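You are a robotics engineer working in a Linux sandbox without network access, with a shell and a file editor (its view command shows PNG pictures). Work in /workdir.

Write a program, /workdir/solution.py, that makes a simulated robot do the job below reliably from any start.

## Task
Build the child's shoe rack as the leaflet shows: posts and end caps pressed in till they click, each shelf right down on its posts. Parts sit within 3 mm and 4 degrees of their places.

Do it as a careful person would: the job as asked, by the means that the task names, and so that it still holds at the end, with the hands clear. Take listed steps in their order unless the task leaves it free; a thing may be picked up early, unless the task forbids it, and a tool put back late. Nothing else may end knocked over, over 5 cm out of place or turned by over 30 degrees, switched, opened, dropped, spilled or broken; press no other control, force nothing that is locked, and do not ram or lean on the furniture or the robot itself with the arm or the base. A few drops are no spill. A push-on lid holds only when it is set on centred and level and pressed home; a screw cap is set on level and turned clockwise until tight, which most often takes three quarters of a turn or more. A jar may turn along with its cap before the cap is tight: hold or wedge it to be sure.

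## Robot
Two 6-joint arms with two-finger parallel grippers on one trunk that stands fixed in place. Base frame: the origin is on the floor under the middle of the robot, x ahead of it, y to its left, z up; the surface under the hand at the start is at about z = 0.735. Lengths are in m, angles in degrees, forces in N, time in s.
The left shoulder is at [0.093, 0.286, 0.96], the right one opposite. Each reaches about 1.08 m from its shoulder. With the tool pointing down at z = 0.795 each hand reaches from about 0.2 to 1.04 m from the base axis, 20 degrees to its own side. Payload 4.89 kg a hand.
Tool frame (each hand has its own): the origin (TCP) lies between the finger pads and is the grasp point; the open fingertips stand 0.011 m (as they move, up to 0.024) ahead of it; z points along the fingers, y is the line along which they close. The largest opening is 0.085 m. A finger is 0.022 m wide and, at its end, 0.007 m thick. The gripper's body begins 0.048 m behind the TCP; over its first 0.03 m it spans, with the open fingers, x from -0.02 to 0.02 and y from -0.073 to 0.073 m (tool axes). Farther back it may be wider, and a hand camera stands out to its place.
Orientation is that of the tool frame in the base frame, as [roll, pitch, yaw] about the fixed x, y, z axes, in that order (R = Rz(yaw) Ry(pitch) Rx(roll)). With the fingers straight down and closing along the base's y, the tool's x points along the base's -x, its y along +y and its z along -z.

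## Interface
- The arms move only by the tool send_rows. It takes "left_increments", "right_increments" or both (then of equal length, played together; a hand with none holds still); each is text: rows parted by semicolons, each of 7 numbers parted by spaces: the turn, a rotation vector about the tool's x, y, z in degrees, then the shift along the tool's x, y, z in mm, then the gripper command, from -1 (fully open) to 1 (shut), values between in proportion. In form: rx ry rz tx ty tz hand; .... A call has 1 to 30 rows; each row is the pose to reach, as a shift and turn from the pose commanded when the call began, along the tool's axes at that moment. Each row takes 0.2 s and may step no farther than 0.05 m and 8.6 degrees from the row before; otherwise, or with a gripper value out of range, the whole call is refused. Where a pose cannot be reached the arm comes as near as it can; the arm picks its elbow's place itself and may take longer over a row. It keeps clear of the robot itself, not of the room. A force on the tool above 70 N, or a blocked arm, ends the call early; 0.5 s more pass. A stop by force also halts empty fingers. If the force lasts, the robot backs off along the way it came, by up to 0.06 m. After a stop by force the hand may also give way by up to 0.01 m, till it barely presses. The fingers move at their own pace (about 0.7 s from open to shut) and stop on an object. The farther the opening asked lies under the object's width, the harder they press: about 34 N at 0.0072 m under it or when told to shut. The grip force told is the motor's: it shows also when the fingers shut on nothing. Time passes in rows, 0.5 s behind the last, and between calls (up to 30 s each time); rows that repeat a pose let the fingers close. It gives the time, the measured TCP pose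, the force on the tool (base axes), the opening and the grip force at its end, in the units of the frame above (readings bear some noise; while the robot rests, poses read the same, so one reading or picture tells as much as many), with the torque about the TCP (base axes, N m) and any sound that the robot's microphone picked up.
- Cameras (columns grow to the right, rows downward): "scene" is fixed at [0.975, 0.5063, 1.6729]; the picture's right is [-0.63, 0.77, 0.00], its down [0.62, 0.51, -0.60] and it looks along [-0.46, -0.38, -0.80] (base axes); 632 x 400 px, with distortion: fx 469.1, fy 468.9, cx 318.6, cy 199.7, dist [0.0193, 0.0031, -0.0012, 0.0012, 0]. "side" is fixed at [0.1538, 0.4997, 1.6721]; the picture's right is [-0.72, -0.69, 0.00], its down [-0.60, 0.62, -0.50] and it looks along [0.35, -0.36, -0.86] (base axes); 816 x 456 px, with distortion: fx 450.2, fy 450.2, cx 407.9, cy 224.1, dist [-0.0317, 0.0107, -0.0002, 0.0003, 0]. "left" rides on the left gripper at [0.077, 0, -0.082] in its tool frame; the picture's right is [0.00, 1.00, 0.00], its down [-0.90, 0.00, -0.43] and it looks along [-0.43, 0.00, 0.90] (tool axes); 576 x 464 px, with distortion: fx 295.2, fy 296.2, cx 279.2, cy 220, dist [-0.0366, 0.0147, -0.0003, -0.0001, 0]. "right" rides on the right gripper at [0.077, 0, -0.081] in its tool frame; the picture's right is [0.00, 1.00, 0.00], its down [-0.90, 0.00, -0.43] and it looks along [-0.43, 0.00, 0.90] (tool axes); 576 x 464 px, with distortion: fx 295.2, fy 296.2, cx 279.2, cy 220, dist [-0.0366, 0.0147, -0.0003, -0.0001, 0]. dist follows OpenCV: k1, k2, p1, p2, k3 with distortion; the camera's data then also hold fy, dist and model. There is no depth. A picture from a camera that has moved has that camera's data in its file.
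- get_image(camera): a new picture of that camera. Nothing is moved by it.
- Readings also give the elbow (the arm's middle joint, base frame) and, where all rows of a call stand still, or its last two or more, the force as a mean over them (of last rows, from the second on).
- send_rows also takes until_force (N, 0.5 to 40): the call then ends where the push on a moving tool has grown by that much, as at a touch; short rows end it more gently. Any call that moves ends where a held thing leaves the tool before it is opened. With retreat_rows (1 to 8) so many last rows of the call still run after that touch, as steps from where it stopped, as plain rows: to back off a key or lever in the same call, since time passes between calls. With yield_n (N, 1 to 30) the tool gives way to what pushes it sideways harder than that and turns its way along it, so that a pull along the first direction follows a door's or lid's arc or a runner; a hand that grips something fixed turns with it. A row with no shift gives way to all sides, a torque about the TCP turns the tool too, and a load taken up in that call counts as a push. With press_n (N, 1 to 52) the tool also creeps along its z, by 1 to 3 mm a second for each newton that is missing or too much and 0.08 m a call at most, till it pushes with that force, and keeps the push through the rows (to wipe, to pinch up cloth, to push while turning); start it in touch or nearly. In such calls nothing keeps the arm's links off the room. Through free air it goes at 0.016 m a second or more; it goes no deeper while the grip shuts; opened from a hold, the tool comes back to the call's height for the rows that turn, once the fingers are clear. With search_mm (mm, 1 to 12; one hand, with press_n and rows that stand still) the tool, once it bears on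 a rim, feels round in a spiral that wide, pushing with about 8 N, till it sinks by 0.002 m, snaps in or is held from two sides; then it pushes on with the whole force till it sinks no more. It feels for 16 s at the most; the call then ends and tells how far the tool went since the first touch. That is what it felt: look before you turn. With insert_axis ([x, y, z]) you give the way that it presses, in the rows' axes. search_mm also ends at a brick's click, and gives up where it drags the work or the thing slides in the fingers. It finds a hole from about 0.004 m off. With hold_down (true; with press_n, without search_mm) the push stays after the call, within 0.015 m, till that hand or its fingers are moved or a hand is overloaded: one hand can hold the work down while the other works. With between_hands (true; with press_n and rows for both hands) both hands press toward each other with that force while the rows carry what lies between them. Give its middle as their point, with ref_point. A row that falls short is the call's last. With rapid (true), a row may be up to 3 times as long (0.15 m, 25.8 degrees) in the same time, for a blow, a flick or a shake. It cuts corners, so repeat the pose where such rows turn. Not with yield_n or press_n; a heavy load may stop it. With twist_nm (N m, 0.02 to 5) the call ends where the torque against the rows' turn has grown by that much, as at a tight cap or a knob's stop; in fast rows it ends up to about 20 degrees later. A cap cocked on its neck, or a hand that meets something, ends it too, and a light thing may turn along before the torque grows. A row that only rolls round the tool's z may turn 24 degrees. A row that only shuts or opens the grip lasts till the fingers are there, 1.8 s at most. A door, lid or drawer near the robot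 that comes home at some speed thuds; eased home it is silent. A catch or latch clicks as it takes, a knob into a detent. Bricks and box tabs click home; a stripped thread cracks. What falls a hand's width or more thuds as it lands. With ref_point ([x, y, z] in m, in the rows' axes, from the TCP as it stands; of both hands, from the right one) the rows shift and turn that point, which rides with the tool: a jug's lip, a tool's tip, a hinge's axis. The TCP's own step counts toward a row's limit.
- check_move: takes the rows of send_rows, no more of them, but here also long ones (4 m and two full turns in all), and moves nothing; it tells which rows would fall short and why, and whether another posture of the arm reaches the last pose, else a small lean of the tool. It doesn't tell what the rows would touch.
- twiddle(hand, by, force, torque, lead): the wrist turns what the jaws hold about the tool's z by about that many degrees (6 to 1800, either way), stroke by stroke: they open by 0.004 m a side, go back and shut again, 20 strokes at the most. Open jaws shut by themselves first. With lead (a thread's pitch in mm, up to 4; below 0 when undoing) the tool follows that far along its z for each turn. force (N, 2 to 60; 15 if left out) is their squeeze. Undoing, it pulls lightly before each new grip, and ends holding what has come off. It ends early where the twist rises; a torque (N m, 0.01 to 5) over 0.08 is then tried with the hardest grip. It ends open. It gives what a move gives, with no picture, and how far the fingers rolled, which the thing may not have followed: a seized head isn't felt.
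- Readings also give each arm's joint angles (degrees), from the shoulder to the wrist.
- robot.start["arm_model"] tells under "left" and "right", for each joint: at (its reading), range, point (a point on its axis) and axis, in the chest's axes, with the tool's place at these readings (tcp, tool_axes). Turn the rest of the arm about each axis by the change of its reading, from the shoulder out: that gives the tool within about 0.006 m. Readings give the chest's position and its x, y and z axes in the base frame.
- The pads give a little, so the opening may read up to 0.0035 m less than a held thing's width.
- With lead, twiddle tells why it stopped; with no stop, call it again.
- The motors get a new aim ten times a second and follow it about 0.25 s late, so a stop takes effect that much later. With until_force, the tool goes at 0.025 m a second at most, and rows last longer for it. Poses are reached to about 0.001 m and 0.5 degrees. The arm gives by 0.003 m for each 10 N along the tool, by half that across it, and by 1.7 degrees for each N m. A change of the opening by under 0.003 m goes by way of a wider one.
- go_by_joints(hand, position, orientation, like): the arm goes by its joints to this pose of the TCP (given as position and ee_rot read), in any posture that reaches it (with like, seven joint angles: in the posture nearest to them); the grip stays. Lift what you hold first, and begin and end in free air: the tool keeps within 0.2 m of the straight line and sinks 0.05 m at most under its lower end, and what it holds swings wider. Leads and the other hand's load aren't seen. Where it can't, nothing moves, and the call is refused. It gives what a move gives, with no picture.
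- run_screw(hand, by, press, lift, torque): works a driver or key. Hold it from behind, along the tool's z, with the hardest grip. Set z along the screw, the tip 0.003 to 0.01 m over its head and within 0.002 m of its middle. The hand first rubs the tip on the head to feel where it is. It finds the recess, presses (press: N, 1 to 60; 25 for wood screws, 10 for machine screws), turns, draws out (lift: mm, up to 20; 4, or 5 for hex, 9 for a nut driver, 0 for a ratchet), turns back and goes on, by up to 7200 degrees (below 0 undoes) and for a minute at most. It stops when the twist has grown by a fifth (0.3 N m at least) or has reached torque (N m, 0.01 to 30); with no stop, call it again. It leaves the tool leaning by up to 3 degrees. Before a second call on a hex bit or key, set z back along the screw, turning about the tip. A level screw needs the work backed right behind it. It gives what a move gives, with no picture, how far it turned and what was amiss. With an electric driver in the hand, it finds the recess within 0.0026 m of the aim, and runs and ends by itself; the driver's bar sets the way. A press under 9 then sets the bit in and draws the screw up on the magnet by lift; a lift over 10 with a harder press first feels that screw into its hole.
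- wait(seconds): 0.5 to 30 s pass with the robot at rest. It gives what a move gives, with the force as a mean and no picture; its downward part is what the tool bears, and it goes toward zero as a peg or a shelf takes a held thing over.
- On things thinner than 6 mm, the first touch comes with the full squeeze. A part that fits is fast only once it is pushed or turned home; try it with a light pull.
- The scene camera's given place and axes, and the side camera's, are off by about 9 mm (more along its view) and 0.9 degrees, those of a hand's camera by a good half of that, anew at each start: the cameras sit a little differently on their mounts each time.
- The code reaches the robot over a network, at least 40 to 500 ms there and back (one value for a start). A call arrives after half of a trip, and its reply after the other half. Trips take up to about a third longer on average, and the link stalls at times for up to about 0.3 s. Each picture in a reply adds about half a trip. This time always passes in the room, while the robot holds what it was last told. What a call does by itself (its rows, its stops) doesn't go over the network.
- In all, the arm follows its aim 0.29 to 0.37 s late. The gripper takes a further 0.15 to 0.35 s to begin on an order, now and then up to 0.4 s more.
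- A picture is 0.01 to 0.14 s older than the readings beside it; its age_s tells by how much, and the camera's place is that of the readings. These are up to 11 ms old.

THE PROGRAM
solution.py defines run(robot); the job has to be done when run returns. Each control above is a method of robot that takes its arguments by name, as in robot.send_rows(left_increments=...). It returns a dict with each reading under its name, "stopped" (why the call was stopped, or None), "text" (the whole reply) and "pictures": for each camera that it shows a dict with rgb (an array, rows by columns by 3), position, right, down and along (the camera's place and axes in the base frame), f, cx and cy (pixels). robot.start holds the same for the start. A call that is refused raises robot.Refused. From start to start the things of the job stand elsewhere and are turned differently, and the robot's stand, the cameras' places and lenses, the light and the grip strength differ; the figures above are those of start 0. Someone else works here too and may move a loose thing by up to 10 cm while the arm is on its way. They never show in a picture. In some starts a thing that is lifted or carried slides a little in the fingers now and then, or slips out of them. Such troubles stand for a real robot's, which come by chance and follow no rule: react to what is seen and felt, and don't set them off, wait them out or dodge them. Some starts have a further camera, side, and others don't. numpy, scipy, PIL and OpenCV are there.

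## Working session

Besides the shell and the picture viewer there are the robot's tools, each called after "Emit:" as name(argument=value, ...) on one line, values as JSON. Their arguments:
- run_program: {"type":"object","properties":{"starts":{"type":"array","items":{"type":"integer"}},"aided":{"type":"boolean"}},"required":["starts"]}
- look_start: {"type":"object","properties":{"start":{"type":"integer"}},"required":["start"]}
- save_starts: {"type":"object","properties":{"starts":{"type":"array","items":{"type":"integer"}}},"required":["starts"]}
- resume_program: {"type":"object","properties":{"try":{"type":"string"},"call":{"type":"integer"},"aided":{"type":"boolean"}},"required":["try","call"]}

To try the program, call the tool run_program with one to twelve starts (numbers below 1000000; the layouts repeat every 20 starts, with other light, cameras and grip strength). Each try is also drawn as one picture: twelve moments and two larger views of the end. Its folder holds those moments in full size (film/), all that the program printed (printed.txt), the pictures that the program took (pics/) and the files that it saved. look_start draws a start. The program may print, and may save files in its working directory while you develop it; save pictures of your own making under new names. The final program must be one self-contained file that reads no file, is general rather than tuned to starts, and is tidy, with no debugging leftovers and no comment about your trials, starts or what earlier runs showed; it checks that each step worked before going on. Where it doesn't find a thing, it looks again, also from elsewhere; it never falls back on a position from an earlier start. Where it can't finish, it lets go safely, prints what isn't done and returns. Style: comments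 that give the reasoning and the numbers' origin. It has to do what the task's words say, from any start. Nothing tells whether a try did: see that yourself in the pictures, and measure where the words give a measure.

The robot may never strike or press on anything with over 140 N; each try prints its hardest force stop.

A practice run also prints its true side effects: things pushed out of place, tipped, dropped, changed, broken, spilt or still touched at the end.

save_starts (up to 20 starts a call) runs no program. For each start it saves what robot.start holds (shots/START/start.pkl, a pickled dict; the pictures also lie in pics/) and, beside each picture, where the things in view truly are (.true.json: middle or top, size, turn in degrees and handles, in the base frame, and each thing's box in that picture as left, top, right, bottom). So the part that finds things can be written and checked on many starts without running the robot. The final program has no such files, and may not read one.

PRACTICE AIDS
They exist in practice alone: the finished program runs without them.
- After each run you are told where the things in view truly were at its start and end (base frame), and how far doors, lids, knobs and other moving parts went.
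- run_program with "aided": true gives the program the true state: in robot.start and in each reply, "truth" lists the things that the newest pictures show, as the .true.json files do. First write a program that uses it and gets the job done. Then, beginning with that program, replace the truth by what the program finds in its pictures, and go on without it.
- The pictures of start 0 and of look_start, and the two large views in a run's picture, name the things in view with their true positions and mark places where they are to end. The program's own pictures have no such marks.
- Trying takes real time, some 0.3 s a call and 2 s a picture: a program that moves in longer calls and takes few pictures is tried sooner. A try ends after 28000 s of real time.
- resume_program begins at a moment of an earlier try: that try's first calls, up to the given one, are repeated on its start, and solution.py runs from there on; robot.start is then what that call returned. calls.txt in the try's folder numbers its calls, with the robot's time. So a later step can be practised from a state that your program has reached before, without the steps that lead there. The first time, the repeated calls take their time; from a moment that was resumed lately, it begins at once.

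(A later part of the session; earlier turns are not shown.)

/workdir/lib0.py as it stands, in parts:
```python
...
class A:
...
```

View /workdir/tmp/a.png

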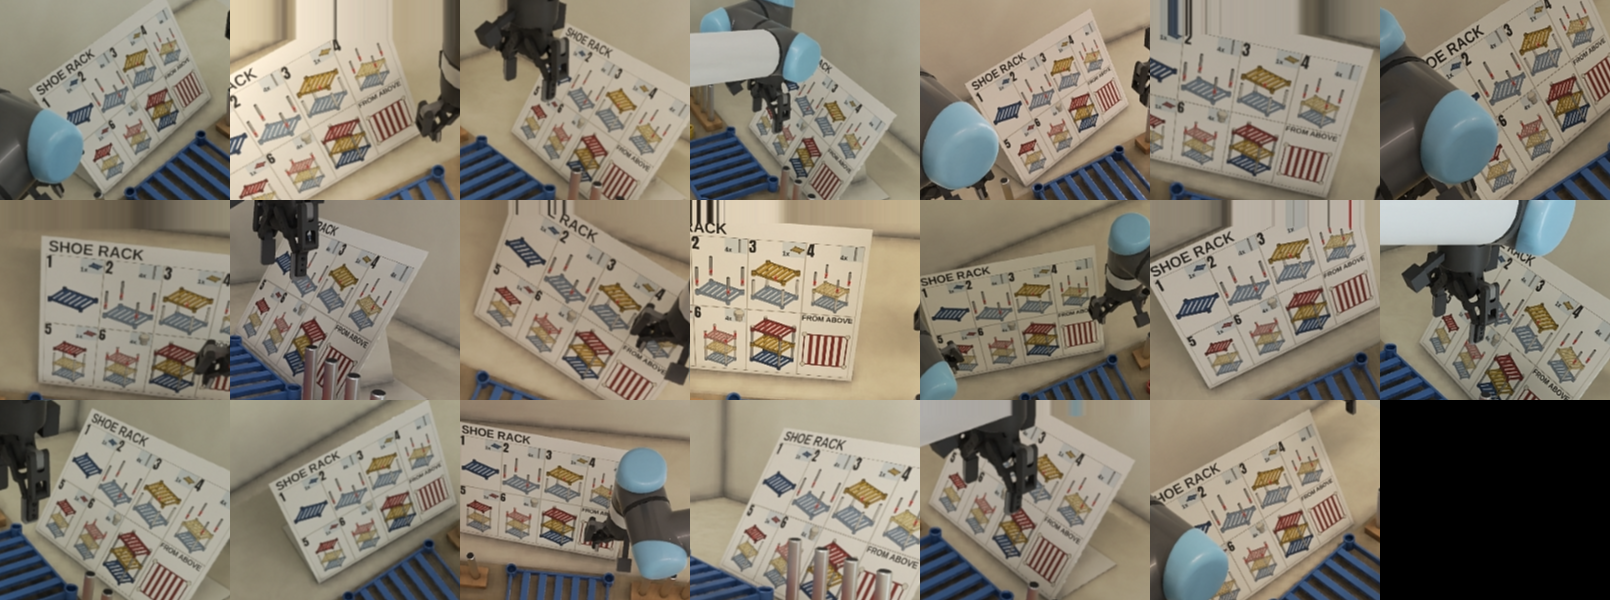

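```bash
cd /workdir; cat > aided1.py <<'EOF'
import numpy as np, math, pickle, cv2
from scipy.spatial.transform import Rotation as Rot
def pose(r, h):
    return np.array(r[h+'_position']), Rot.from_euler('xyz', r[h+'_ee_rot'], degrees=True).as_matrix()
def down(yaw=0.0, pitch=0.0):
    return (Rot.from_euler('z', yaw, degrees=True) * Rot.from_euler('y', pitch, degrees=True)).as_matrix() @ np.diag([-1., 1., -1.])
Z = np.array([0, 0, 1.])
class Stop(Exception): pass
def run(robot):
    S = dict(last=robot.start, n=0); G = {'left': -1, 'right': -1}
    P = lambda h: pose(S['last'], h)[0]
    def move(h, p, R=None, w=None, step=0.04, **kw):
        p0, R0 = pose(S['last'], h); p = np.array(p, float)
        if R is None: R = R0
        if w is not None: G[h] = 1-2*w/0.085
        d = R0.T @ (p-p0)*1000; rv = Rot.from_matrix(R0.T @ R).as_rotvec(degrees=True)
        n = min(30, max(1, int(math.ceil(max(np.linalg.norm(d)/1000/step, np.linalg.norm(rv)/8)))))
        r = S['last'] = robot.send_rows(**{h+'_increments': '; '.join(' '.join('%.3f' % v for v in [*(rv*k/n), *(d*k/n), G[h]]) for k in range(1, n+1))}, **kw)
        if r['stopped'] or r.get('heard'): print('   %.1f' % r['time_s'], h, P(h), r[h+'_force'], r[h+'_opening'], (r['stopped'] or '')[:110 if not kw else 14], r.get('heard'))
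        return r
    def exact(h, p, R, w=None):
        move(h, p, R, w)
        for k in range(4):
            e = p - P(h)
            if np.linalg.norm(e[:2]) < 0.0007 and abs(e[2]) < 0.002: break
            move(h, p, R)
    def pic(h, name):
        r = robot.get_image(camera=h); S['n'] += 1
        pickle.dump((r['pictures'][h], r['truth'], {k: v for k, v in S['last'].items() if k not in ('pictures', 'truth', 'arm_model')}), open('%03d_%s_%s.pkl' % (S['n'], h, name), 'wb'))
        for t in r['truth']:
            if 'shelf' in t['name']: K[t['name'].split()[0]] = t
        return r['truth']
    def near(T, name, p):
        L = [t for t in T if name in t['name']]
        return min(L, key=lambda t: np.linalg.norm(np.array(t['centre'])-p)) if L else None
    T0 = robot.start['truth']; K = {t['name'].split()[0]: t for t in T0 if 'shelf' in t['name']}
    def yaw(t): return (t['yaw']+180) % 180 - 90
    def sock(sx, sy, lev):
        t = K['blue']; return np.array([*t['centre'][:2], 0.779+0.144*lev]) + Rot.from_euler('z', yaw(t), degrees=True).apply([0.096*sx, 0.121*sy, 0])
    B = np.array(K['blue']['centre'])*[1, 1, 0]
    def away(h):
        move(h, [*P(h)[:2], max(1.15, P(h)[2])]); move(h, B + [-0.1, 0.35 if h == 'left' else -0.38, 1.18], down(), w=0.085)
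    def inhand(h, name, tag, ref):
        t = near(pic(h, tag), name, P(h) + ref)
        if t is None: raise Stop('not in view')
        d = np.array(t['centre']) - P(h)
        bad = np.linalg.norm(d-ref) > 0.0025 or t['tilt'] > 0.9
        if bad: print('  !! %.1f' % S['last']['time_s'], tag, 'moved in hand', np.round((d-ref)*1000, 1), 'tilt', t['tilt'], 'yaw', t['yaw'], 'open', S['last'][h+'_opening'])
        if S['last'][h+'_opening'] < 0.01: raise Stop('lost')
        return d
    def approach(h, name, c, dz, R, w):
        for k in range(3):
            Rr = R(c)
            move(h, [*c['centre'][:2], max(P(h)[2], 0.95)], Rr, w); move(h, np.array(c['centre']) + Z*(dz+0.05), Rr)
            t = near(pic(h, name.split()[0]+'_over'), name, np.array(c['centre']))
            if np.linalg.norm(np.array(t['centre'])-c['centre']) < 0.003: break
            print('  !! moved', name, c['centre'], c['yaw'], '->', t['centre'], t['yaw'], t['tilt']); c = t
            move(h, P(h)+Z*0.1)
        exact(h, np.array(t['centre']) + Z*(dz+0.04), Rr); move(h, np.array(t['centre']) + Z*dz, Rr, step=0.02)
        move(h, P(h), w=0)
        return inhand(h, name, name.split()[0]+'_grip', np.array(t['centre'])-P(h)), Rr
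    def peg(h, name, c, sx, sy, lev, dz, half, R, w, zc):
        ref, R = approach(h, name, c, dz, lambda c: R, w); n = name.split()[0]
        move(h, [*P(h)[:2], zc-ref[2]], R, step=0.03); ref = inhand(h, name, n+'_up', ref)
        s = sock(sx, sy, lev)
        move(h, np.array([s[0]+0.02, s[1], zc])-ref, R, step=0.03); ref = inhand(h, name, n+'_hover', ref)
        s = sock(sx, sy, lev)
        exact(h, s + Z*(half+0.005) - ref, R); ref = inhand(h, name, n+'_aim', ref)
        r = move(h, P(h) - Z*0.035, R, step=0.005, until_force=10)
        if 'snap' not in (r.get('heard') or ''): print('  !! no snap'); pic(h, n+'_fail'); raise Stop('no snap')
        move(h, P(h), w=w); move(h, P(h)+Z*0.05)
    def shelf(h, name, lev):
        ref, R = approach(h, name, K[name], 0.012, lambda c: down(yaw(c)), 0.029)
        z = 0.761+0.144*lev
        move(h, [*P(h)[:2], z+0.06-ref[2]], R, step=0.02); ref = inhand(h, name, name+'_up', ref)
        R = down(yaw(K['blue'])); b = np.array([*K['blue']['centre'][:2], z])
        move(h, b+Z*0.06-ref, R, step=0.03); ref = inhand(h, name, name+'_hover', ref)
        exact(h, b+Z*0.022-ref, R); ref = inhand(h, name, name+'_aim', ref)
        move(h, P(h)-Z*0.04, R, step=0.005, until_force=10); move(h, P(h), w=0.029); move(h, P(h)+Z*0.16)
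        t = near(pic(h, name+'_set'), name, b); print(name, t['centre'], t['tilt'])
        if abs(t['centre'][2]-z) > 0.002: raise Stop('not seated')
    posts = sorted([t for t in T0 if 'steel' in t['name']], key=lambda t: t['centre'][1])
    caps = sorted([t for t in T0 if 'cap' in t['name']], key=lambda t: t['centre'][1])
    try:
        away('left')
        for h in ('right', 'left'):
            sg = 1 if h == 'left' else -1
            move(h, [*P(h)[:2], 1.15]); move(h, B+[0, 0, 1.2], down(0, 20)); pic(h, 'survey')
            for (dx, z, yw, pt) in [(0, 0.98, 0, 20), (0, 0.96, 70*sg, 10), (0, 0.96, -60*sg, 10), (-0.04, 0.93, 0, 0)]:
                move(h, B+[dx, 0, z], down(yw, pt)); pic(h, 'cal')
            away(h)
        if len(posts) < 8 or len(caps) < 4: raise Stop('truth incomplete')
        for lev, plan in enumerate([[('right', 3, 1, -1), ('right', 2, -1, -1), ('left', 4, 1, 1), ('left', 5, -1, 1)], [('left', 6, 1, 1), ('left', 7, -1, 1), ('right', 1, 1, -1), ('right', 0, -1, -1)]]):
            for k, (h, i, sx, sy) in enumerate(plan):
                print('post', lev, k)
                if lev: move(h, [*P(h)[:2], 1.1])
                peg(h, 'steel post', posts[i], sx, sy, lev, 0.055, 0.07, down(), 0.036, 0.779+0.144*lev+0.095)
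                if k == 1: away(h)
            print('shelf', lev)
            move(h, [*P(h)[:2], 1.0+0.144*lev])
            shelf(h, ['yellow', 'red'][lev], lev+1)
        for k, (h, i, sx, sy) in enumerate([('right', 0, 1, -1), ('right', 1, -1, -1), ('left', 3, 1, 1), ('left', 2, -1, 1)]):
            print('cap', k); move(h, [*P(h)[:2], 1.16])
            peg(h, 'end cap', caps[i], sx, sy, 2, 0.026, 0.0155, down(0, -15), 0.042, 1.067+0.05)
            if k in (1, 3): away(h)
        print('DONE')
    except Stop as e:
        print('STOP', e); move(h, P(h)+Z*0.05); move(h, [*P(h)[:2], 1.2]); move(h, B+[-0.05, 0, 1.25], down(0, 20)); T = pic(h, 'after')
        print([(t['name'], t['centre'], t['yaw'], t['tilt']) for t in T if t['tilt'] > 0])
EOF
cp aided1.py solution.py
```

```text
(no output)
```

Emit:
run_program(starts=[1,2,3,4,5,6], aided=true)

```text
start 1: the program ran to its end; ended at 430 s after 292 calls; force stops 0; side effects: rack cap0 is still touched; picture: runs/006_start1/film.png
truly, at the start (base frame, m): blue rack shelf middle [0.502, 0.042, 0.761], turned -90.0 degrees; yellow rack shelf middle [0.397, 0.345, 0.761], turned -90.0 degrees; red rack shelf middle [0.397, -0.261, 0.761], turned -90.0 degrees; steel post middle [0.575, 0.405, 0.817], turned -90.0 degrees; steel post middle [0.575, 0.353, 0.817], turned -90.0 degrees; steel post middle [0.575, 0.301, 0.817], turned -90.0 degrees; steel post middle [0.575, 0.249, 0.817], turned -90.0 degrees; steel post middle [0.575, -0.165, 0.817], turned -90.0 degrees; steel post middle [0.575, -0.217, 0.817], turned -90.0 degrees; steel post middle [0.575, -0.269, 0.817], turned -90.0 degrees; steel post middle [0.575, -0.321, 0.817], turned -90.0 degrees; end cap middle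 [0.327, 0.132, 0.758], turned -90.0 degrees; end cap middle [0.327, 0.072, 0.758], turned -90.0 degrees; end cap middle [0.337, 0.017, 0.758], turned -108.0 degrees; end cap middle [0.311, -0.089, 0.758], turned 42.0 degrees; post block middle [0.575, 0.327, 0.754], turned -90.0 degrees
truly, at the end (base frame, m): blue rack shelf middle [0.502, 0.042, 0.761], turned -90.0 degrees; yellow rack shelf middle [0.502, 0.042, 0.905], turned -90.0 degrees; red rack shelf middle [0.502, 0.042, 1.049], turned -90.0 degrees; steel post middle [0.406, 0.163, 0.977], turned -90.0 degrees; steel post middle [0.598, 0.163, 0.977], turned -90.0 degrees; steel post middle [0.405, 0.163, 0.833], turned -90.0 degrees; steel post middle [0.597, 0.164, 0.833], turned -90.0 degrees; steel post middle [0.598, -0.078, 0.833], turned -90.0 degrees; steel post middle [0.406, -0.079, 0.833], turned -90.0 degrees; steel post middle [0.598, -0.079, 0.977], turned -90.0 degrees; steel post middle [0.406, -0.079, 0.977], turned -90.0 degrees; end cap middle [0.439, 0.042, 1.227], turned -89.0 degrees; end cap middle [0.327, 0.072, 0.758], turned -90.0 degrees; end cap middle [0.406, -0.079, 1.067], turned -108.0 degrees; end cap middle [0.598, -0.08, 1.067], turned 42.0 degrees

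post 0 2
  !! 117.5 steel_grip moved in hand [ 0. -1.  0.] tilt 1 yaw -90.0 open 0.0188
   126.4 left [0.5989 0.1628 0.8896] [0.2, 0.0, 0.2] 0.0188 stopped in row snap
post 0 3
  !! 140.8 steel_up moved in hand [ 0.6 -1.   0. ] tilt 1 yaw -90.0 open 0.0188
  !! 148.1 steel_aim moved in hand [-0.5  0.3  0. ] tilt 1 yaw -90.0 open 0.0188
   150.9 left [0.4059 0.1634 0.8884] [-1.1, -0.2, 1.7] 0.0188 stopped in row snap
shelf 0
  !! 164.6 yellow_grip moved in hand [ 0. -3.  0.] tilt 0 yaw -90.0 open 0.0177
  !! 176.4 yellow_aim moved in hand [-1.5 -0.1 -0.1] tilt 1 yaw -90.0 open 0.0177
   179.2 left [0.4998 0.0425 0.9172] [2.5, 2.0, -1.9] 0.0177 stopped in row None
yellow [0.501, 0.043, 0.905] 0
post 1 0
  !! 197.4 steel_up moved in hand [ 0.7 -0.1 -0.1] tilt 1 yaw -90.0 open 0.0189
  !! 200.4 steel_hover moved in hand [-0.2  0.   0.3] tilt 1 yaw -90.0 open 0.0189
  !! 203.3 steel_aim moved in hand [ 0.4  0.2 -0.8] tilt 1 yaw -90.0 open 0.0189
   206.0 left [0.5985 0.1635 1.0322] [1.3, 0.2, 0.3] 0.0189 stopped in row snap
post 1 1
   231.8 left [0.406  0.1641 1.0313] [-0.3, 0.0, 1.1] 0.0189 stopped in row snap
post 1 2
  !! 257.6 steel_hover moved in hand [-0.2  0.7 -0.9] tilt 1 yaw -90.0 open 0.0187
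   262.0 right [ 0.5987 -0.0779  1.0325] [-1.7, -1.2, 2.1] 0.0187 stopped in row snap
post 1 3
  !! 281.4 steel_up moved in hand [ 0.3 -0.7 -0.5] tilt 1 yaw -90.0 open 0.0187
  !! 284.9 steel_hover moved in hand [-0.4  1.5  0.2] tilt 1 yaw -90.0 open 0.0187
   291.8 right [ 0.4047 -0.0795  1.0347] [0.4, 0.9, 1.7] 0.0187 stopped in row snap
shelf 1
   324.6 right [0.5017 0.0429 1.06  ] [0.6, -0.6, 1.1] 0.0176 stopped in row None
red [0.501, 0.043, 1.049] 0
cap 0
   363.6 right [ 0.5985 -0.078   1.0924] [-1.6, -0.2, -0.8] 0.0275 stopped in row snap
cap 1
  !! 383.6 end_up moved in hand [ 0.9  0.  -0.3] tilt 1 yaw -108.0 open 0.0281
  !! 386.2 end_hover moved in hand [-0.3 -0.4  0.1] tilt 1 yaw -108.0 open 0.0281
   391.8 right [ 0.4044 -0.0788  1.0922] [0.7, -0.4, 0.3] 0.0281 stopped in row snap
cap 2
  !! 411.1 end_grip moved in hand [ 0. -1.  1.] tilt 2 yaw -90.0 open 0.0282
  !! 415.0 end_up moved in hand [ 0.4 -0.5  0. ] tilt 2 yaw -90.0 open 0.0282
  !! 418.5 end_hover moved in hand [ 0.4  0.1 -0.5] tilt 2 yaw -90.0 open 0.0282
  !! 421.5 end_aim moved in hand [-0.5 -0.1  0.2] tilt 2 yaw -90.0 open 0.0282
   423.7 left [0.5982 0.1622 1.1045] [-0.2, 2.0, -0.9] 0.0282 stopped in row None
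  !! no snap
STOP no snap
[('end cap', [0.439, 0.042, 1.227], -89.0, 35)]

start 2: the program ran to its end; ended at 388 s after 299 calls; force stops 0; side effects: rack cap1 is still touched; picture: runs/006_start2/film.png
truly, at the start (base frame, m): blue rack shelf middle [0.602, -0.008, 0.761], turned -90.0 degrees; yellow rack shelf middle [0.497, 0.295, 0.761], turned -90.0 degrees; red rack shelf middle [0.504, -0.345, 0.761], turned 93.0 degrees; steel post middle [0.675, 0.355, 0.817], turned -90.0 degrees; steel post middle [0.675, 0.303, 0.817], turned -90.0 degrees; steel post middle [0.675, 0.251, 0.817], turned -90.0 degrees; steel post middle [0.675, 0.199, 0.817], turned -90.0 degrees; steel post middle [0.675, -0.215, 0.817], turned -90.0 degrees; steel post middle [0.675, -0.267, 0.817], turned -90.0 degrees; steel post middle [0.675, -0.319, 0.817], turned -90.0 degrees; steel post middle [0.675, -0.371, 0.817], turned -90.0 degrees; end cap middle [0.405, 0.126, 0.758], turned -62.0 degrees; end cap middle [0.427, 0.022, 0.758], turned -90.0 degrees; end cap middle [0.408, -0.029, 0.758], turned -45.0 degrees; end cap middle [0.399, -0.132, 0.758], turned 82.0 degrees; post block middle [0.675, 0.277, 0.754], turned -90.0 degrees
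truly, at the end (base frame, m): blue rack shelf middle [0.602, -0.008, 0.761], turned -90.0 degrees; yellow rack shelf middle [0.602, -0.008, 0.905], turned -90.0 degrees; red rack shelf middle [0.602, -0.008, 1.049], turned 90.0 degrees; steel post middle [0.506, 0.113, 0.977], turned -90.0 degrees; steel post middle [0.698, 0.113, 0.977], turned -90.0 degrees; steel post middle [0.505, 0.113, 0.833], turned -90.0 degrees; steel post middle [0.697, 0.114, 0.833], turned -90.0 degrees; steel post middle [0.698, -0.128, 0.833], turned -90.0 degrees; steel post middle [0.506, -0.129, 0.833], turned -90.0 degrees; steel post middle [0.698, -0.129, 0.977], turned -90.0 degrees; steel post middle [0.506, -0.129, 0.977], turned -90.0 degrees; end cap middle [0.698, 0.113, 1.067], turned -62.0 degrees; end cap middle [0.539, -0.007, 1.23], turned -90.0 degrees; end cap middle [0.506, -0.129, 1.067], turned -45.0 degrees; end cap middle [0.698, -0.129, 1.067], turned 82.0 degrees
post 0 0
  !! 57.9 steel_up moved in hand [-0.2 -0.7 -0.3] tilt 1 yaw -90.0 open 0.0187
  !! 59.8 steel_hover moved in hand [-0.2  0.7 -0.3] tilt 1 yaw -90.0 open 0.0187
  !! 61.1 steel_aim moved in hand [ 0.4 -0.1  0.9] tilt 1 yaw -90.0 open 0.0187
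   63.7 right [ 0.6992 -0.1289  0.8891] [0.4, -0.5, 0.8] 0.0187 stopped in row snap
post 0 1
  !! 77.4 steel_up moved in hand [-0.5  0.   0.2] tilt 1 yaw -90.0 open 0.0191
  !! 82.3 steel_aim moved in hand [-0.4 -0.5  0.5] tilt 1 yaw -90.0 open 0.0191
   84.8 right [ 0.5067 -0.1284  0.8877] [-2.0, -2.4, 2.6] 0.0191 stopped in row snap
post 0 2
   111.2 left [0.6978 0.1134 0.8875] [0.1, 1.4, 1.2] 0.0187 stopped in row snap
post 0 3
   128.9 left [0.5053 0.1127 0.8872] [-3.5, 1.4, 1.6] 0.0189 stopped in row snap
shelf 0
   152.8 left [ 0.6014 -0.0086  0.9185] [-0.7, -0.1, 0.9] 0.0175 stopped in row None
yellow [0.602, -0.008, 0.905] 0
post 1 0
   180.1 left [0.6982 0.1137 1.0312] [-0.8, -0.7, 1.9] 0.019 stopped in row snap
post 1 1
  !! 195.8 steel_up moved in hand [-0.2  0.1  0.4] tilt 1 yaw -90.0 open 0.0187
   204.8 left [0.5058 0.1122 1.0311] [0.5, 0.4, 0.7] 0.0187 stopped in row snap
post 1 2
   233.9 right [ 0.6968 -0.1285  1.0326] [0.8, 0.0, 0.6] 0.0187 stopped in row snap
post 1 3
  !! 251.6 steel_hover moved in hand [ 0.2 -0.5 -0.6] tilt 1 yaw -90.0 open 0.0189
   255.4 right [ 0.5063 -0.129   1.0308] [-0.7, -0.4, 2.0] 0.0189 stopped in row snap
shelf 1
  !! 276.6 red_hover moved in hand [ 0.  -0.5  0. ] tilt 1 yaw 90.0 open 0.0175
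   283.6 right [ 0.6028 -0.0077  1.0611] [-0.7, -0.3, -0.1] 0.0175 stopped in row None
red [0.602, -0.008, 1.049] 0
cap 0
   308.1 right [ 0.6966 -0.1292  1.0924] [1.1, -0.2, -0.8] 0.0275 stopped in row snap
cap 1
  !! 321.8 end_grip moved in hand [0. 1. 1.] tilt 1 yaw -45.0 open 0.0277
  !! 325.3 end_up moved in hand [ 0.  -0.1 -0.2] tilt 2 yaw -44.0 open 0.0277
  !! 327.6 end_hover moved in hand [ 0.5  1.1 -0.2] tilt 2 yaw -44.0 open 0.0277
  !! 329.1 end_aim moved in hand [-0.7 -0.7 -0.1] tilt 2 yaw -44.0 open 0.0277
   331.5 right [ 0.505  -0.129   1.0934] [0.3, -0.6, -0.1] 0.0277 stopped in row snap
cap 2
   358.2 left [0.698  0.1132 1.0938] [-1.5, -0.2, -0.1] 0.0277 stopped in row snap
cap 3
   382.2 left [0.5058 0.1133 1.0908] [-0.9, 0.4, 1.7] 0.0282 stopped in row None
  !! no snap
STOP no snap
[('end cap', [0.539, -0.007, 1.23], -90.0, 35)]

start 3: the program ran to its end; ended at 245 s after 217 calls; force stops 0; side effects: none; picture: runs/006_start3/film.png
truly, at the start (base frame, m): blue rack shelf middle [0.603, 0.048, 0.761], turned -89.0 degrees; yellow rack shelf middle [0.493, 0.349, 0.761], turned -89.0 degrees; red rack shelf middle [0.504, -0.257, 0.761], turned -89.0 degrees; steel post middle [0.67, 0.412, 0.817], turned -89.0 degrees; steel post middle [0.671, 0.36, 0.817], turned -89.0 degrees; steel post middle [0.672, 0.308, 0.817], turned -89.0 degrees; steel post middle [0.673, 0.256, 0.817], turned -89.0 degrees; steel post middle [0.68, -0.158, 0.817], turned -89.0 degrees; steel post middle [0.681, -0.21, 0.817], turned -89.0 degrees; steel post middle [0.682, -0.262, 0.817], turned -89.0 degrees; steel post middle [0.683, -0.314, 0.817], turned -89.0 degrees; end cap middle [0.408, 0.165, 0.758], turned -53.0 degrees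; end cap middle [0.435, 0.063, 0.758], turned 95.0 degrees; end cap middle [0.429, 0.015, 0.758], turned -89.0 degrees; end cap middle [0.406, -0.072, 0.758], turned -34.0 degrees; post block middle [0.682, -0.236, 0.754], turned -89.0 degrees
truly, at the end (base frame, m): blue rack shelf middle [0.602, 0.047, 0.761], turned -89.0 degrees; yellow rack shelf middle [0.602, 0.047, 0.905], turned -89.0 degrees; red rack shelf middle [0.504, -0.256, 0.761], turned -89.0 degrees; steel post middle [0.504, 0.166, 0.977], turned -89.0 degrees; steel post middle [0.696, 0.169, 0.977], turned -89.0 degrees; steel post middle [0.504, 0.166, 0.833], turned -88.0 degrees; steel post middle [0.696, 0.169, 0.833], turned -89.0 degrees; steel post middle [0.7, -0.073, 0.833], turned -89.0 degrees; steel post middle [0.508, -0.076, 0.833], turned -89.0 degrees; steel post middle [0.7, -0.073, 0.977], turned -89.0 degrees; steel post middle [0.508, -0.076, 0.977], turned -88.0 degrees; end cap middle [0.408, 0.165, 0.758], turned -53.0 degrees; end cap middle [0.435, 0.063, 0.758], turned 95.0 degrees; end cap middle [0.429, 0.015, 0.758], turned -89.0 degrees; end cap middle [0.406, -0.072, 0.758], turned -34.0 degrees
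post 0 0
  !! 56.0 steel_hover moved in hand [0.1 0.5 0.4] tilt 1 yaw -89.0 open 0.0191
   60.0 right [ 0.7008 -0.0722  0.8881] [1.5, 0.5, 0.4] 0.0191 stopped in row snap
post 0 1
   77.2 right [ 0.51   -0.0755  0.8864] [-3.1, 0.2, 1.0] 0.019 stopped in row snap
post 0 2
  !! 92.5 steel_grip moved in hand [ 0. -1.  0.] tilt 1 yaw -89.0 open 0.0188
  !! 93.8 steel_up moved in hand [ 0.1 -0.1  0.3] tilt 1 yaw -89.0 open 0.0188
  !! 95.4 steel_hover moved in hand [-0.4  0.4 -0.7] tilt 1 yaw -90.0 open 0.0188
  !! 96.5 steel_aim moved in hand [ 0.5 -0.7  0.2] tilt 1 yaw -89.0 open 0.0188
   98.8 left [0.6972 0.1698 0.8881] [0.2, -0.5, 1.4] 0.0188 stopped in row snap
post 0 3
  !! 109.4 steel_up moved in hand [-0.8  0.3 -3.9] tilt 1 yaw -88.0 open 0.0186
  !! 111.6 steel_hover moved in hand [ 0.2 -0.6  0. ] tilt 1 yaw -88.0 open 0.0186
  !! 113.6 steel_aim moved in hand [-0.7  0.4  0.5] tilt 1 yaw -89.0 open 0.0186
   115.8 left [0.5051 0.166  0.8917] [0.7, 0.5, 1.1] 0.0186 stopped in row snap
shelf 0
   137.0 left [0.601  0.0474 0.9266] [0.8, -0.4, -2.2] 0.0176 stopped in row None
yellow [0.602, 0.046, 0.905] 0
post 1 0
  !! 154.4 steel_hover moved in hand [ 0.6  0.1 -0.6] tilt 1 yaw -89.0 open 0.019
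   158.5 left [0.6948 0.1692 1.0313] [1.0, -0.4, 0.8] 0.019 stopped in row snap
post 1 1
  !! 170.6 steel_grip moved in hand [ 0. -1.  0.] tilt 1 yaw -89.0 open 0.0186
  !! 172.8 steel_up moved in hand [-0.4  0.4 -0.1] tilt 1 yaw -89.0 open 0.0186
  !! 175.6 steel_hover moved in hand [-0.3  0.4  0.3] tilt 1 yaw -89.0 open 0.0186
   179.7 left [0.5038 0.1662 1.0318] [0.0, 0.8, 1.3] 0.0186 stopped in row snap
post 1 2
  !! 196.8 steel_up moved in hand [0.5 0.3 0.1] tilt 1 yaw -89.0 open 0.0189
   202.1 right [ 0.7    -0.0728  1.032 ] [0.4, -0.8, 0.8] 0.0189 stopped in row snap
post 1 3
  !! 215.1 steel_up moved in hand [-1.  -1.2 -4. ] tilt 1 yaw -88.0 open 0.0189
  !! 218.0 steel_hover moved in hand [0.7 0.5 0.2] tilt 1 yaw -88.0 open 0.0189
  !! 219.9 steel_aim moved in hand [ 0.4  0.1 -0.1] tilt 1 yaw -88.0 open 0.0189
   222.0 right [ 0.5088 -0.0757  1.0362] [0.6, -0.2, 1.4] 0.0189 stopped in row snap
shelf 1
   239.2 right [ 0.5051 -0.2565  0.8791] [-0.3, -0.6, -0.4] 0.0001 stopped in row 8 (right hand): the held thing left the tool; the commanded pose is now the measured one None
  !! 239.2 red_up moved in hand [  -1.4    0.9 -106. ] tilt 0 yaw -89.0 open 0.0001
STOP lost
[]

start 4: the program ran to its end; ended at 303 s after 257 calls; force stops 0; side effects: rack cap3 is still touched; picture: runs/006_start4/film.png
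truly, at the start (base frame, m): blue rack shelf middle [0.594, 0.053, 0.761], turned 87.0 degrees; yellow rack shelf middle [0.497, 0.345, 0.761], turned -90.0 degrees; red rack shelf middle [0.497, -0.261, 0.761], turned -90.0 degrees; steel post middle [0.675, 0.405, 0.817], turned -90.0 degrees; steel post middle [0.675, 0.353, 0.817], turned -90.0 degrees; steel post middle [0.675, 0.301, 0.817], turned -90.0 degrees; steel post middle [0.675, 0.249, 0.817], turned -90.0 degrees; steel post middle [0.675, -0.165, 0.817], turned -90.0 degrees; steel post middle [0.675, -0.217, 0.817], turned -90.0 degrees; steel post middle [0.675, -0.269, 0.817], turned -90.0 degrees; steel post middle [0.675, -0.321, 0.817], turned -90.0 degrees; end cap middle [0.416, 0.164, 0.758], turned 168.0 degrees; end cap middle [0.427, 0.072, 0.758], turned -90.0 degrees; end cap middle [0.427, 0.012, 0.758], turned -90.0 degrees; end cap middle [0.427, -0.048, 0.758], turned -90.0 degrees; beige work board middle [0.547, 0.042, 0.739], turned -90.0 degrees
truly, at the end (base frame, m): blue rack shelf middle [0.595, 0.053, 0.761], turned 87.0 degrees; yellow rack shelf middle [0.595, 0.053, 0.905], turned -93.0 degrees; red rack shelf middle [0.595, 0.053, 1.049], turned -93.0 degrees; steel post middle [0.506, 0.179, 0.977], turned -90.0 degrees; steel post middle [0.697, 0.168, 0.977], turned -90.0 degrees; steel post middle [0.505, 0.179, 0.833], turned -90.0 degrees; steel post middle [0.697, 0.169, 0.833], turned -90.0 degrees; steel post middle [0.685, -0.073, 0.833], turned -90.0 degrees; steel post middle [0.493, -0.063, 0.833], turned -90.0 degrees; steel post middle [0.685, -0.073, 0.977], turned -90.0 degrees; steel post middle [0.493, -0.063, 0.977], turned -90.0 degrees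; end cap middle [0.416, 0.164, 0.758], turned 168.0 degrees; end cap middle [0.427, 0.072, 0.758], turned -90.0 degrees; end cap middle [0.427, 0.012, 0.758], turned -90.0 degrees; end cap middle [0.549, 0.035, 1.219], turned -90.0 degrees
post 0 0
  !! 52.2 steel_up moved in hand [ 0.  -1.4 -0.1] tilt 1 yaw -89.0 open 0.019
   58.5 right [ 0.6857 -0.0734  0.8892] [1.2, -0.5, 1.8] 0.019 stopped in row snap
post 0 1
  !! 70.2 steel_up moved in hand [-0.6 -0.5  0. ] tilt 1 yaw -90.0 open 0.0189
  !! 72.7 steel_hover moved in hand [-0.2  0.   0. ] tilt 1 yaw -90.0 open 0.0189
  !! 74.9 steel_aim moved in hand [-0.2 -0.3 -0.3] tilt 1 yaw -90.0 open 0.0189
   77.2 right [ 0.4904 -0.0639  0.8877] [-0.7, 0.2, -0.2] 0.0189 stopped in row snap
post 0 2
  !! 93.1 steel_grip moved in hand [0. 1. 0.] tilt 1 yaw -90.0 open 0.0187
  !! 96.1 steel_hover moved in hand [-0.2 -0.9  0.3] tilt 1 yaw -90.0 open 0.0187
   103.5 left [0.6957 0.1684 0.8881] [-0.2, 0.5, 0.4] 0.0187 stopped in row snap
post 0 3
  !! 114.5 steel_up moved in hand [ 0.7 -1.   0.3] tilt 1 yaw -90.0 open 0.019
  !! 117.9 steel_aim moved in hand [0.4 0.7 0.1] tilt 1 yaw -90.0 open 0.019
   120.2 left [0.5054 0.1788 0.8875] [-0.5, 0.2, 1.3] 0.019 stopped in row snap
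shelf 0
   145.3 left [0.5949 0.0522 0.9159] [-1.1, 0.5, 0.1] 0.0178 stopped in row None
yellow [0.595, 0.052, 0.905] 0
post 1 0
  !! 163.1 steel_hover moved in hand [-0.1 -0.3  0.2] tilt 1 yaw -90.0 open 0.0189
   168.4 left [0.6981 0.1682 1.0313] [-1.2, 0.6, 0.6] 0.0189 stopped in row snap
post 1 1
   192.8 left [0.5044 0.1785 1.0322] [-0.1, -0.5, 0.2] 0.0187 stopped in row snap
post 1 2
   219.4 right [ 0.6853 -0.0726  1.0319] [-0.2, -0.3, 0.4] 0.0188 stopped in row snap
post 1 3
  !! 234.0 steel_up moved in hand [-0.4  0.1 -0.3] tilt 1 yaw -90.0 open 0.0188
  !! 237.1 steel_hover moved in hand [-0.1  0.7  0.9] tilt 1 yaw -90.0 open 0.0188
   244.3 right [ 0.4931 -0.0629  1.0311] [0.5, 0.4, -0.1] 0.0188 stopped in row snap
shelf 1
  !! 264.7 red_up moved in hand [-0.4  0.  -0.5] tilt 1 yaw -90.0 open 0.0176
  !! 269.3 red_aim moved in hand [0.3 0.2 0.2] tilt 1 yaw -93.0 open 0.0176
   271.5 right [0.5962 0.0517 1.0623] [0.2, -0.7, 1.2] 0.0176 stopped in row None
red [0.595, 0.052, 1.049] 0
cap 0
  !! 288.3 end_up moved in hand [-0.5  0.3  0.2] tilt 1 yaw -90.0 open 0.0278
   298.1 right [ 0.6841 -0.0724  1.105 ] [-0.1, 0.6, -0.7] 0.0278 stopped in row None
  !! no snap
STOP no snap
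[('end cap', [0.549, 0.035, 1.219], -90.0, 30)]

start 5: the program ran to its end; ended at 363 s after 293 calls; force stops 0; side effects: none; picture: runs/006_start5/film.png
truly, at the start (base frame, m): blue rack shelf middle [0.652, -0.008, 0.761], turned -90.0 degrees; yellow rack shelf middle [0.547, 0.295, 0.761], turned -90.0 degrees; red rack shelf middle [0.547, -0.311, 0.761], turned -90.0 degrees; steel post middle [0.725, 0.355, 0.817], turned -90.0 degrees; steel post middle [0.725, 0.303, 0.817], turned -90.0 degrees; steel post middle [0.725, 0.251, 0.817], turned -90.0 degrees; steel post middle [0.725, 0.199, 0.817], turned -90.0 degrees; steel post middle [0.725, -0.215, 0.817], turned -90.0 degrees; steel post middle [0.725, -0.267, 0.817], turned -90.0 degrees; steel post middle [0.725, -0.319, 0.817], turned -90.0 degrees; steel post middle [0.725, -0.371, 0.817], turned -90.0 degrees; end cap middle [0.477, 0.082, 0.758], turned -90.0 degrees; end cap middle [0.477, 0.022, 0.758], turned -90.0 degrees; end cap middle [0.485, -0.03, 0.758], turned 151.0 degrees; end cap middle [0.477, -0.098, 0.758], turned -90.0 degrees; post block middle [0.725, 0.277, 0.754], turned -90.0 degrees
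truly, at the end (base frame, m): blue rack shelf middle [0.653, -0.009, 0.761], turned -90.0 degrees; yellow rack shelf middle [0.653, -0.009, 0.905], turned -90.0 degrees; red rack shelf middle [0.653, -0.01, 1.049], turned -90.0 degrees; steel post middle [0.557, 0.112, 0.977], turned -90.0 degrees; steel post middle [0.749, 0.112, 0.977], turned -90.0 degrees; steel post middle [0.557, 0.112, 0.833], turned -90.0 degrees; steel post middle [0.749, 0.112, 0.833], turned -90.0 degrees; steel post middle [0.749, -0.13, 0.833], turned -90.0 degrees; steel post middle [0.557, -0.13, 0.833], turned -90.0 degrees; steel post middle [0.749, -0.13, 0.977], turned -90.0 degrees; steel post middle [0.557, -0.13, 0.977], turned -102.0 degrees; end cap middle [0.749, 0.111, 1.067], turned -90.0 degrees; end cap middle [0.557, 0.111, 1.067], turned -90.0 degrees; end cap middle [0.557, -0.131, 1.067], turned 151.0 degrees; end cap middle [0.749, -0.131, 1.067], turned -90.0 degrees
 !! 94.4 steel_up moved in hand [-0.6 -0.5 -0.3] tilt 1 yaw -90.0 open 0.0191
  !! 96.2 steel_hover moved in hand [ 0.  -0.  -0.2] tilt 1 yaw -90.0 open 0.0191
   99.7 left [0.7482 0.1124 0.8898] [-0.8, -0.1, 2.3] 0.0191 stopped in row snap
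post 0 3
  !! 110.3 steel_up moved in hand [-0.4 -0.6  0. ] tilt 1 yaw -90.0 open 0.0187
  !! 112.7 steel_hover moved in hand [-0.2  0.1 -0.5] tilt 1 yaw -90.0 open 0.0187
  !! 114.8 steel_aim moved in hand [0.4 0.7 0.5] tilt 1 yaw -90.0 open 0.0187
   117.2 left [0.5587 0.1126 0.8881] [-2.0, 0.8, 1.9] 0.0187 stopped in row snap
shelf 0
   140.7 left [ 0.6523 -0.0084  0.9162] [-1.5, 0.6, 0.4] 0.0177 stopped in row None
yellow [0.653, -0.008, 0.905] 0
post 1 0
   163.8 left [0.7491 0.1142 1.0313] [-1.6, -3.2, 1.3] 0.0189 stopped in row snap
post 1 1
   188.3 left [0.5565 0.1122 1.0328] [1.0, -0.2, 1.2] 0.0189 stopped in row snap
post 1 2
   211.6 right [ 0.7489 -0.1301  1.0312] [0.3, 0.4, 0.2] 0.0188 stopped in row snap
post 1 3
  !! 226.7 steel_up moved in hand [ 1.5  0.3 -0.3] tilt 1 yaw -102.0 open 0.0188
  !! 229.7 steel_hover moved in hand [-1.3 -0.5  0.5] tilt 1 yaw -102.0 open 0.0188
   233.1 right [ 0.5559 -0.1292  1.0322] [1.8, -2.0, 0.4] 0.0188 stopped in row snap
shelf 1
  !! 252.9 red_hover moved in hand [-0.2 -0.1  0.5] tilt 1 yaw -90.0 open 0.0177
   257.4 right [ 0.6538 -0.0097  1.0594] [-1.1, 1.4, 1.5] 0.0177 stopped in row None
red [0.654, -0.01, 1.049] 0
cap 0
  !! 271.2 end_grip moved in hand [0. 2. 1.] tilt 2 yaw -90.0 open 0.0281
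  !! 274.5 end_up moved in hand [ 0.3 -0.1 -0.7] tilt 2 yaw -90.0 open 0.0281
  !! 277.6 end_hover moved in hand [ 0.1 -0.5  0.3] tilt 2 yaw -90.0 open 0.0281
  !! 279.8 end_aim moved in hand [-0.1  0.1  0.3] tilt 2 yaw -90.0 open 0.0281
   282.0 right [ 0.7498 -0.1304  1.0914] [-1.8, -0.4, 2.5] 0.0281 stopped in row snap
cap 1
  !! 296.1 end_grip moved in hand [ 0. -1.  1.] tilt 1 yaw 151.0 open 0.0277
  !! 299.5 end_up moved in hand [-0.3 -0.1 -0.8] tilt 1 yaw 151.0 open 0.0277
  !! 301.5 end_hover moved in hand [-0.5  0.3  0.1] tilt 1 yaw 151.0 open 0.0277
  !! 303.6 end_aim moved in hand [ 0.2 -0.8  0.2] tilt 1 yaw 151.0 open 0.0277
   306.0 right [ 0.5569 -0.1303  1.0925] [-0.3, -1.0, 1.6] 0.0277 stopped in row snap
cap 2
  !! 326.6 end_up moved in hand [-0.5  0.3 -0.2] tilt 1 yaw -90.0 open 0.0278
   333.0 left [0.7501 0.1108 1.0914] [-0.6, 2.7, -0.5] 0.0278 stopped in row snap
cap 3
   357.1 left [0.5562 0.1114 1.0926] [0.8, 0.0, -0.5] 0.0276 stopped in row snap
DONE

start 6: the program ran to its end; ended at 345 s after 292 calls; force stops 0; side effects: rack cap1 is still touched; picture: runs/006_start6/film.png
truly, at the start (base frame, m): blue rack shelf middle [0.552, 0.087, 0.761], turned -91.0 degrees; yellow rack shelf middle [0.453, 0.392, 0.761], turned -91.0 degrees; red rack shelf middle [0.441, -0.213, 0.761], turned -91.0 degrees; steel post middle [0.632, 0.449, 0.817], turned -91.0 degrees; steel post middle [0.631, 0.397, 0.817], turned -91.0 degrees; steel post middle [0.63, 0.345, 0.817], turned -91.0 degrees; steel post middle [0.629, 0.293, 0.817], turned -91.0 degrees; steel post middle [0.621, -0.121, 0.817], turned -91.0 degrees; steel post middle [0.62, -0.173, 0.817], turned -91.0 degrees; steel post middle [0.619, -0.225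, 0.817], turned -91.0 degrees; steel post middle [0.618, -0.277, 0.817], turned -91.0 degrees; end cap middle [0.383, 0.227, 0.758], turned -24.0 degrees; end cap middle [0.378, 0.121, 0.758], turned -91.0 degrees; end cap middle [0.376, 0.061, 0.758], turned -91.0 degrees; end cap middle [0.375, 0.001, 0.758], turned -91.0 degrees; post block middle [0.631, 0.371, 0.754], turned -91.0 degrees
truly, at the end (base frame, m): blue rack shelf middle [0.552, 0.087, 0.761], turned -91.0 degrees; yellow rack shelf middle [0.552, 0.087, 0.905], turned -91.0 degrees; red rack shelf middle [0.552, 0.087, 1.049], turned -91.0 degrees; steel post middle [0.458, 0.21, 0.977], turned -100.0 degrees; steel post middle [0.65, 0.206, 0.977], turned -92.0 degrees; steel post middle [0.458, 0.21, 0.833], turned -91.0 degrees; steel post middle [0.65, 0.206, 0.833], turned -91.0 degrees; steel post middle [0.646, -0.036, 0.833], turned -92.0 degrees; steel post middle [0.454, -0.032, 0.833], turned -91.0 degrees; steel post middle [0.646, -0.036, 0.977], turned -92.0 degrees; steel post middle [0.454, -0.032, 0.977], turned -103.0 degrees; end cap middle [0.65, 0.206, 1.067], turned -25.0 degrees; end cap middle [0.486, 0.087, 1.231], turned -95.0 degrees; end cap middle [0.453, -0.032, 1.067], turned -91.0 degrees; end cap middle [0.645, -0.036, 1.067], turned -91.0 degrees
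post 0 0
   59.3 right [ 0.6475 -0.0358  0.8883] [-1.7, 0.2, 0.6] 0.0188 stopped in row snap
post 0 1
   77.6 right [ 0.4536 -0.0322  0.8875] [-0.4, -0.8, 1.3] 0.0186 stopped in row snap
post 0 2
  !! 97.7 steel_hover moved in hand [-0.4  0.5 -0.6] tilt 1 yaw -91.0 open 0.0187
   101.0 left [0.6501 0.206  0.8878] [-0.8, 0.2, 0.9] 0.0187 stopped in row snap
post 0 3
   117.0 left [0.4586 0.2097 0.8884] [0.2, -0.3, 0.4] 0.0189 stopped in row snap
shelf 0
   139.3 left [0.5514 0.0866 0.9171] [-1.0, 0.1, -0.6] 0.0175 stopped in row None
yellow [0.552, 0.086, 0.905] 0
post 1 0
  !! 156.4 steel_up moved in hand [ 0.1  0.5 -0.2] tilt 1 yaw -92.0 open 0.0189
   161.9 left [0.6507 0.2063 1.0322] [-1.0, -0.7, 2.1] 0.0189 stopped in row snap
post 1 1
   182.3 left [0.4576 0.2091 1.0312] [-0.2, 0.8, 0.9] 0.0187 stopped in row snap
post 1 2
   205.3 right [ 0.6475 -0.0359  1.0324] [-0.6, 0.8, 0.9] 0.0192 stopped in row snap
post 1 3
  !! 218.7 steel_up moved in hand [-0.6 -0.6  0.4] tilt 1 yaw -91.0 open 0.0187
   225.7 right [ 0.4544 -0.0323  1.0315] [0.9, 0.5, 1.2] 0.0187 stopped in row snap
shelf 1
   250.2 right [0.5519 0.087  1.0609] [0.5, -0.1, 1.4] 0.0175 stopped in row None
red [0.552, 0.087, 1.049] 0
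cap 0
   272.3 right [ 0.6446 -0.0362  1.0919] [0.0, 0.7, 1.2] 0.028 stopped in row snap
cap 1
  !! 287.7 end_up moved in hand [ 0.1 -0.6 -0.1] tilt 1 yaw -91.0 open 0.0279
   293.6 right [ 0.4523 -0.0317  1.0915] [0.7, -1.3, 1.0] 0.0279 stopped in row snap
cap 2
   319.5 left [0.6497 0.2061 1.0923] [1.5, 0.8, 0.6] 0.0277 stopped in row snap
cap 3
   340.9 left [0.4593 0.2088 1.1049] [-1.3, 0.4, 0.4] 0.028 stopped in row None
  !! no snap
STOP no snap
[('end cap', [0.486, 0.087, 1.231], -95.0, 35)]
```

```bash
cd /workdir; for t in 006_start1 006_start2 006_start4 006_start6; do tail -6 runs/$t/calls.txt | head -2 | tr '\n' ' '; echo; done; cat lib0.py > solution.py; cat >> solution.py <<'EOF'

def run(robot):
    a = A(robot)
    h = 'left' if robot.start['left_opening'] < 0.05 else 'right'
    a.g[h] = 1
    p = a.cmd[h][0].copy(); R = a.cmd[h][1]
    for k in range(12):
        p = p - [0, 0, 0.0015]
        r = a.move(h, p, R, hold=2); a.cmd[h] = (p, R)
        if r.get('heard') or r[h+'_force'][2] > 20: break
EOF
```

```text
287 423.7 s send_rows 288 424.1 s get_image 
294 382.2 s send_rows 295 382.4 s get_image 
252 298.1 s send_rows 253 298.2 s get_image 
287 340.9 s send_rows 288 341.0 s get_image 
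```

Emit:
resume_program(try="006_start4", call=252)

```text
start 4: the program ran to its end; ended at 315 s after 12 calls; force stops 0; side effects: rack cap3 is still touched; picture: runs/007_start4/film.png
truly, at the start (base frame, m): blue rack shelf middle [0.594, 0.053, 0.761], turned 87.0 degrees; yellow rack shelf middle [0.497, 0.345, 0.761], turned -90.0 degrees; red rack shelf middle [0.497, -0.261, 0.761], turned -90.0 degrees; steel post middle [0.675, 0.405, 0.817], turned -90.0 degrees; steel post middle [0.675, 0.353, 0.817], turned -90.0 degrees; steel post middle [0.675, 0.301, 0.817], turned -90.0 degrees; steel post middle [0.675, 0.249, 0.817], turned -90.0 degrees; steel post middle [0.675, -0.165, 0.817], turned -90.0 degrees; steel post middle [0.675, -0.217, 0.817], turned -90.0 degrees; steel post middle [0.675, -0.269, 0.817], turned -90.0 degrees; steel post middle [0.675, -0.321, 0.817], turned -90.0 degrees; end cap middle [0.416, 0.164, 0.758], turned 168.0 degrees; end cap middle [0.427, 0.072, 0.758], turned -90.0 degrees; end cap middle [0.427, 0.012, 0.758], turned -90.0 degrees; end cap middle [0.427, -0.048, 0.758], turned -90.0 degrees; beige work board middle [0.547, 0.042, 0.739], turned -90.0 degrees
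truly, at the end (base frame, m): blue rack shelf middle [0.595, 0.053, 0.761], turned 87.0 degrees; yellow rack shelf middle [0.595, 0.053, 0.905], turned -93.0 degrees; red rack shelf middle [0.594, 0.054, 1.049], turned -93.0 degrees; steel post middle [0.505, 0.179, 0.977], turned -90.0 degrees; steel post middle [0.697, 0.169, 0.977], turned -90.0 degrees; steel post middle [0.505, 0.179, 0.833], turned -90.0 degrees; steel post middle [0.697, 0.169, 0.833], turned -90.0 degrees; steel post middle [0.684, -0.073, 0.833], turned -90.0 degrees; steel post middle [0.493, -0.063, 0.833], turned -90.0 degrees; steel post middle [0.684, -0.072, 0.977], turned -90.0 degrees; steel post middle [0.492, -0.062, 0.977], turned -90.0 degrees; end cap middle [0.416, 0.164, 0.758], turned 168.0 degrees; end cap middle [0.427, 0.072, 0.758], turned -90.0 degrees; end cap middle [0.427, 0.012, 0.758], turned -90.0 degrees; end cap middle [0.684, -0.071, 1.067], turned -89.0 degrees; rack leaflet middle [0.885, 0.004, 0.868], turned -76.0 degrees
299.5 r [ 0.6838 -0.0724  1.1035] F [0.9, -1.6, 0.2] T [-0.02, 0.0, 0.02] open 0.028 26.7    [0.76, -0.64, 0.07]
300.9 r [ 0.684  -0.0723  1.1027] F [0.4, -0.1, -0.2] T [-0.05, -0.02, 0.01] open 0.028 27.0    [0.86, -0.29, 0.08]
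302.3 r [ 0.6832 -0.0721  1.1005] F [1.8, -1.3, -0.6] T [-0.04, -0.09, -0.02] open 0.028 26.9    [1.05, -1.13, 0.47]
303.6 r [ 0.6831 -0.0731  1.1005] F [0.7, -0.5, -0.5] T [0.01, -0.02, -0.04] open 0.028 26.9    [1.11, -0.5, 0.26]
305.0 r [ 0.6824 -0.0727  1.0984] F [3.0, -1.0, 0.7] T [-0.05, -0.09, -0.01] open 0.028 27.3    [2.19, -1.21, 0.82]
306.4 r [ 0.6827 -0.0728  1.0972] F [0.8, -0.8, 0.5] T [-0.07, -0.07, 0.0] open 0.028 26.4    [1.15, -0.87, 0.44]
307.8 r [ 0.6829 -0.0726  1.0951] F [0.1, -0.2, 0.0] T [-0.02, -0.01, 0.01] open 0.028 26.9    [0.71, -0.05, 0.21]
309.2 r [ 0.6828 -0.0722  1.0945] F [1.2, -0.6, -0.4] T [-0.02, -0.02, 0.01] open 0.028 27.0    [1.01, -1.01, 0.13]
310.6 r [ 0.6833 -0.0717  1.094 ] F [1.3, -1.5, 1.2] T [-0.07, 0.0, 0.0] open 0.028 26.7    [0.16, -1.51, 0.82]
311.9 r [ 0.6829 -0.0716  1.094 ] F [0.6, -2.3, 4.2] T [-0.07, -0.05, -0.01] open 0.028 26.5    [1.24, -1.86, 4.06]
313.3 r [ 0.6834 -0.0713  1.0939] F [0.9, -2.1, 5.0] T [-0.11, 0.02, -0.01] open 0.028 26.5    [-0.12, -2.19, 5.98]
314.7 r [ 0.6834 -0.0714  1.0937] F [-0.3, -1.0, 9.3] T [-0.03, -0.03, 0.03] open 0.028 26.7    [-0.08, -1.57, 9.24]
```

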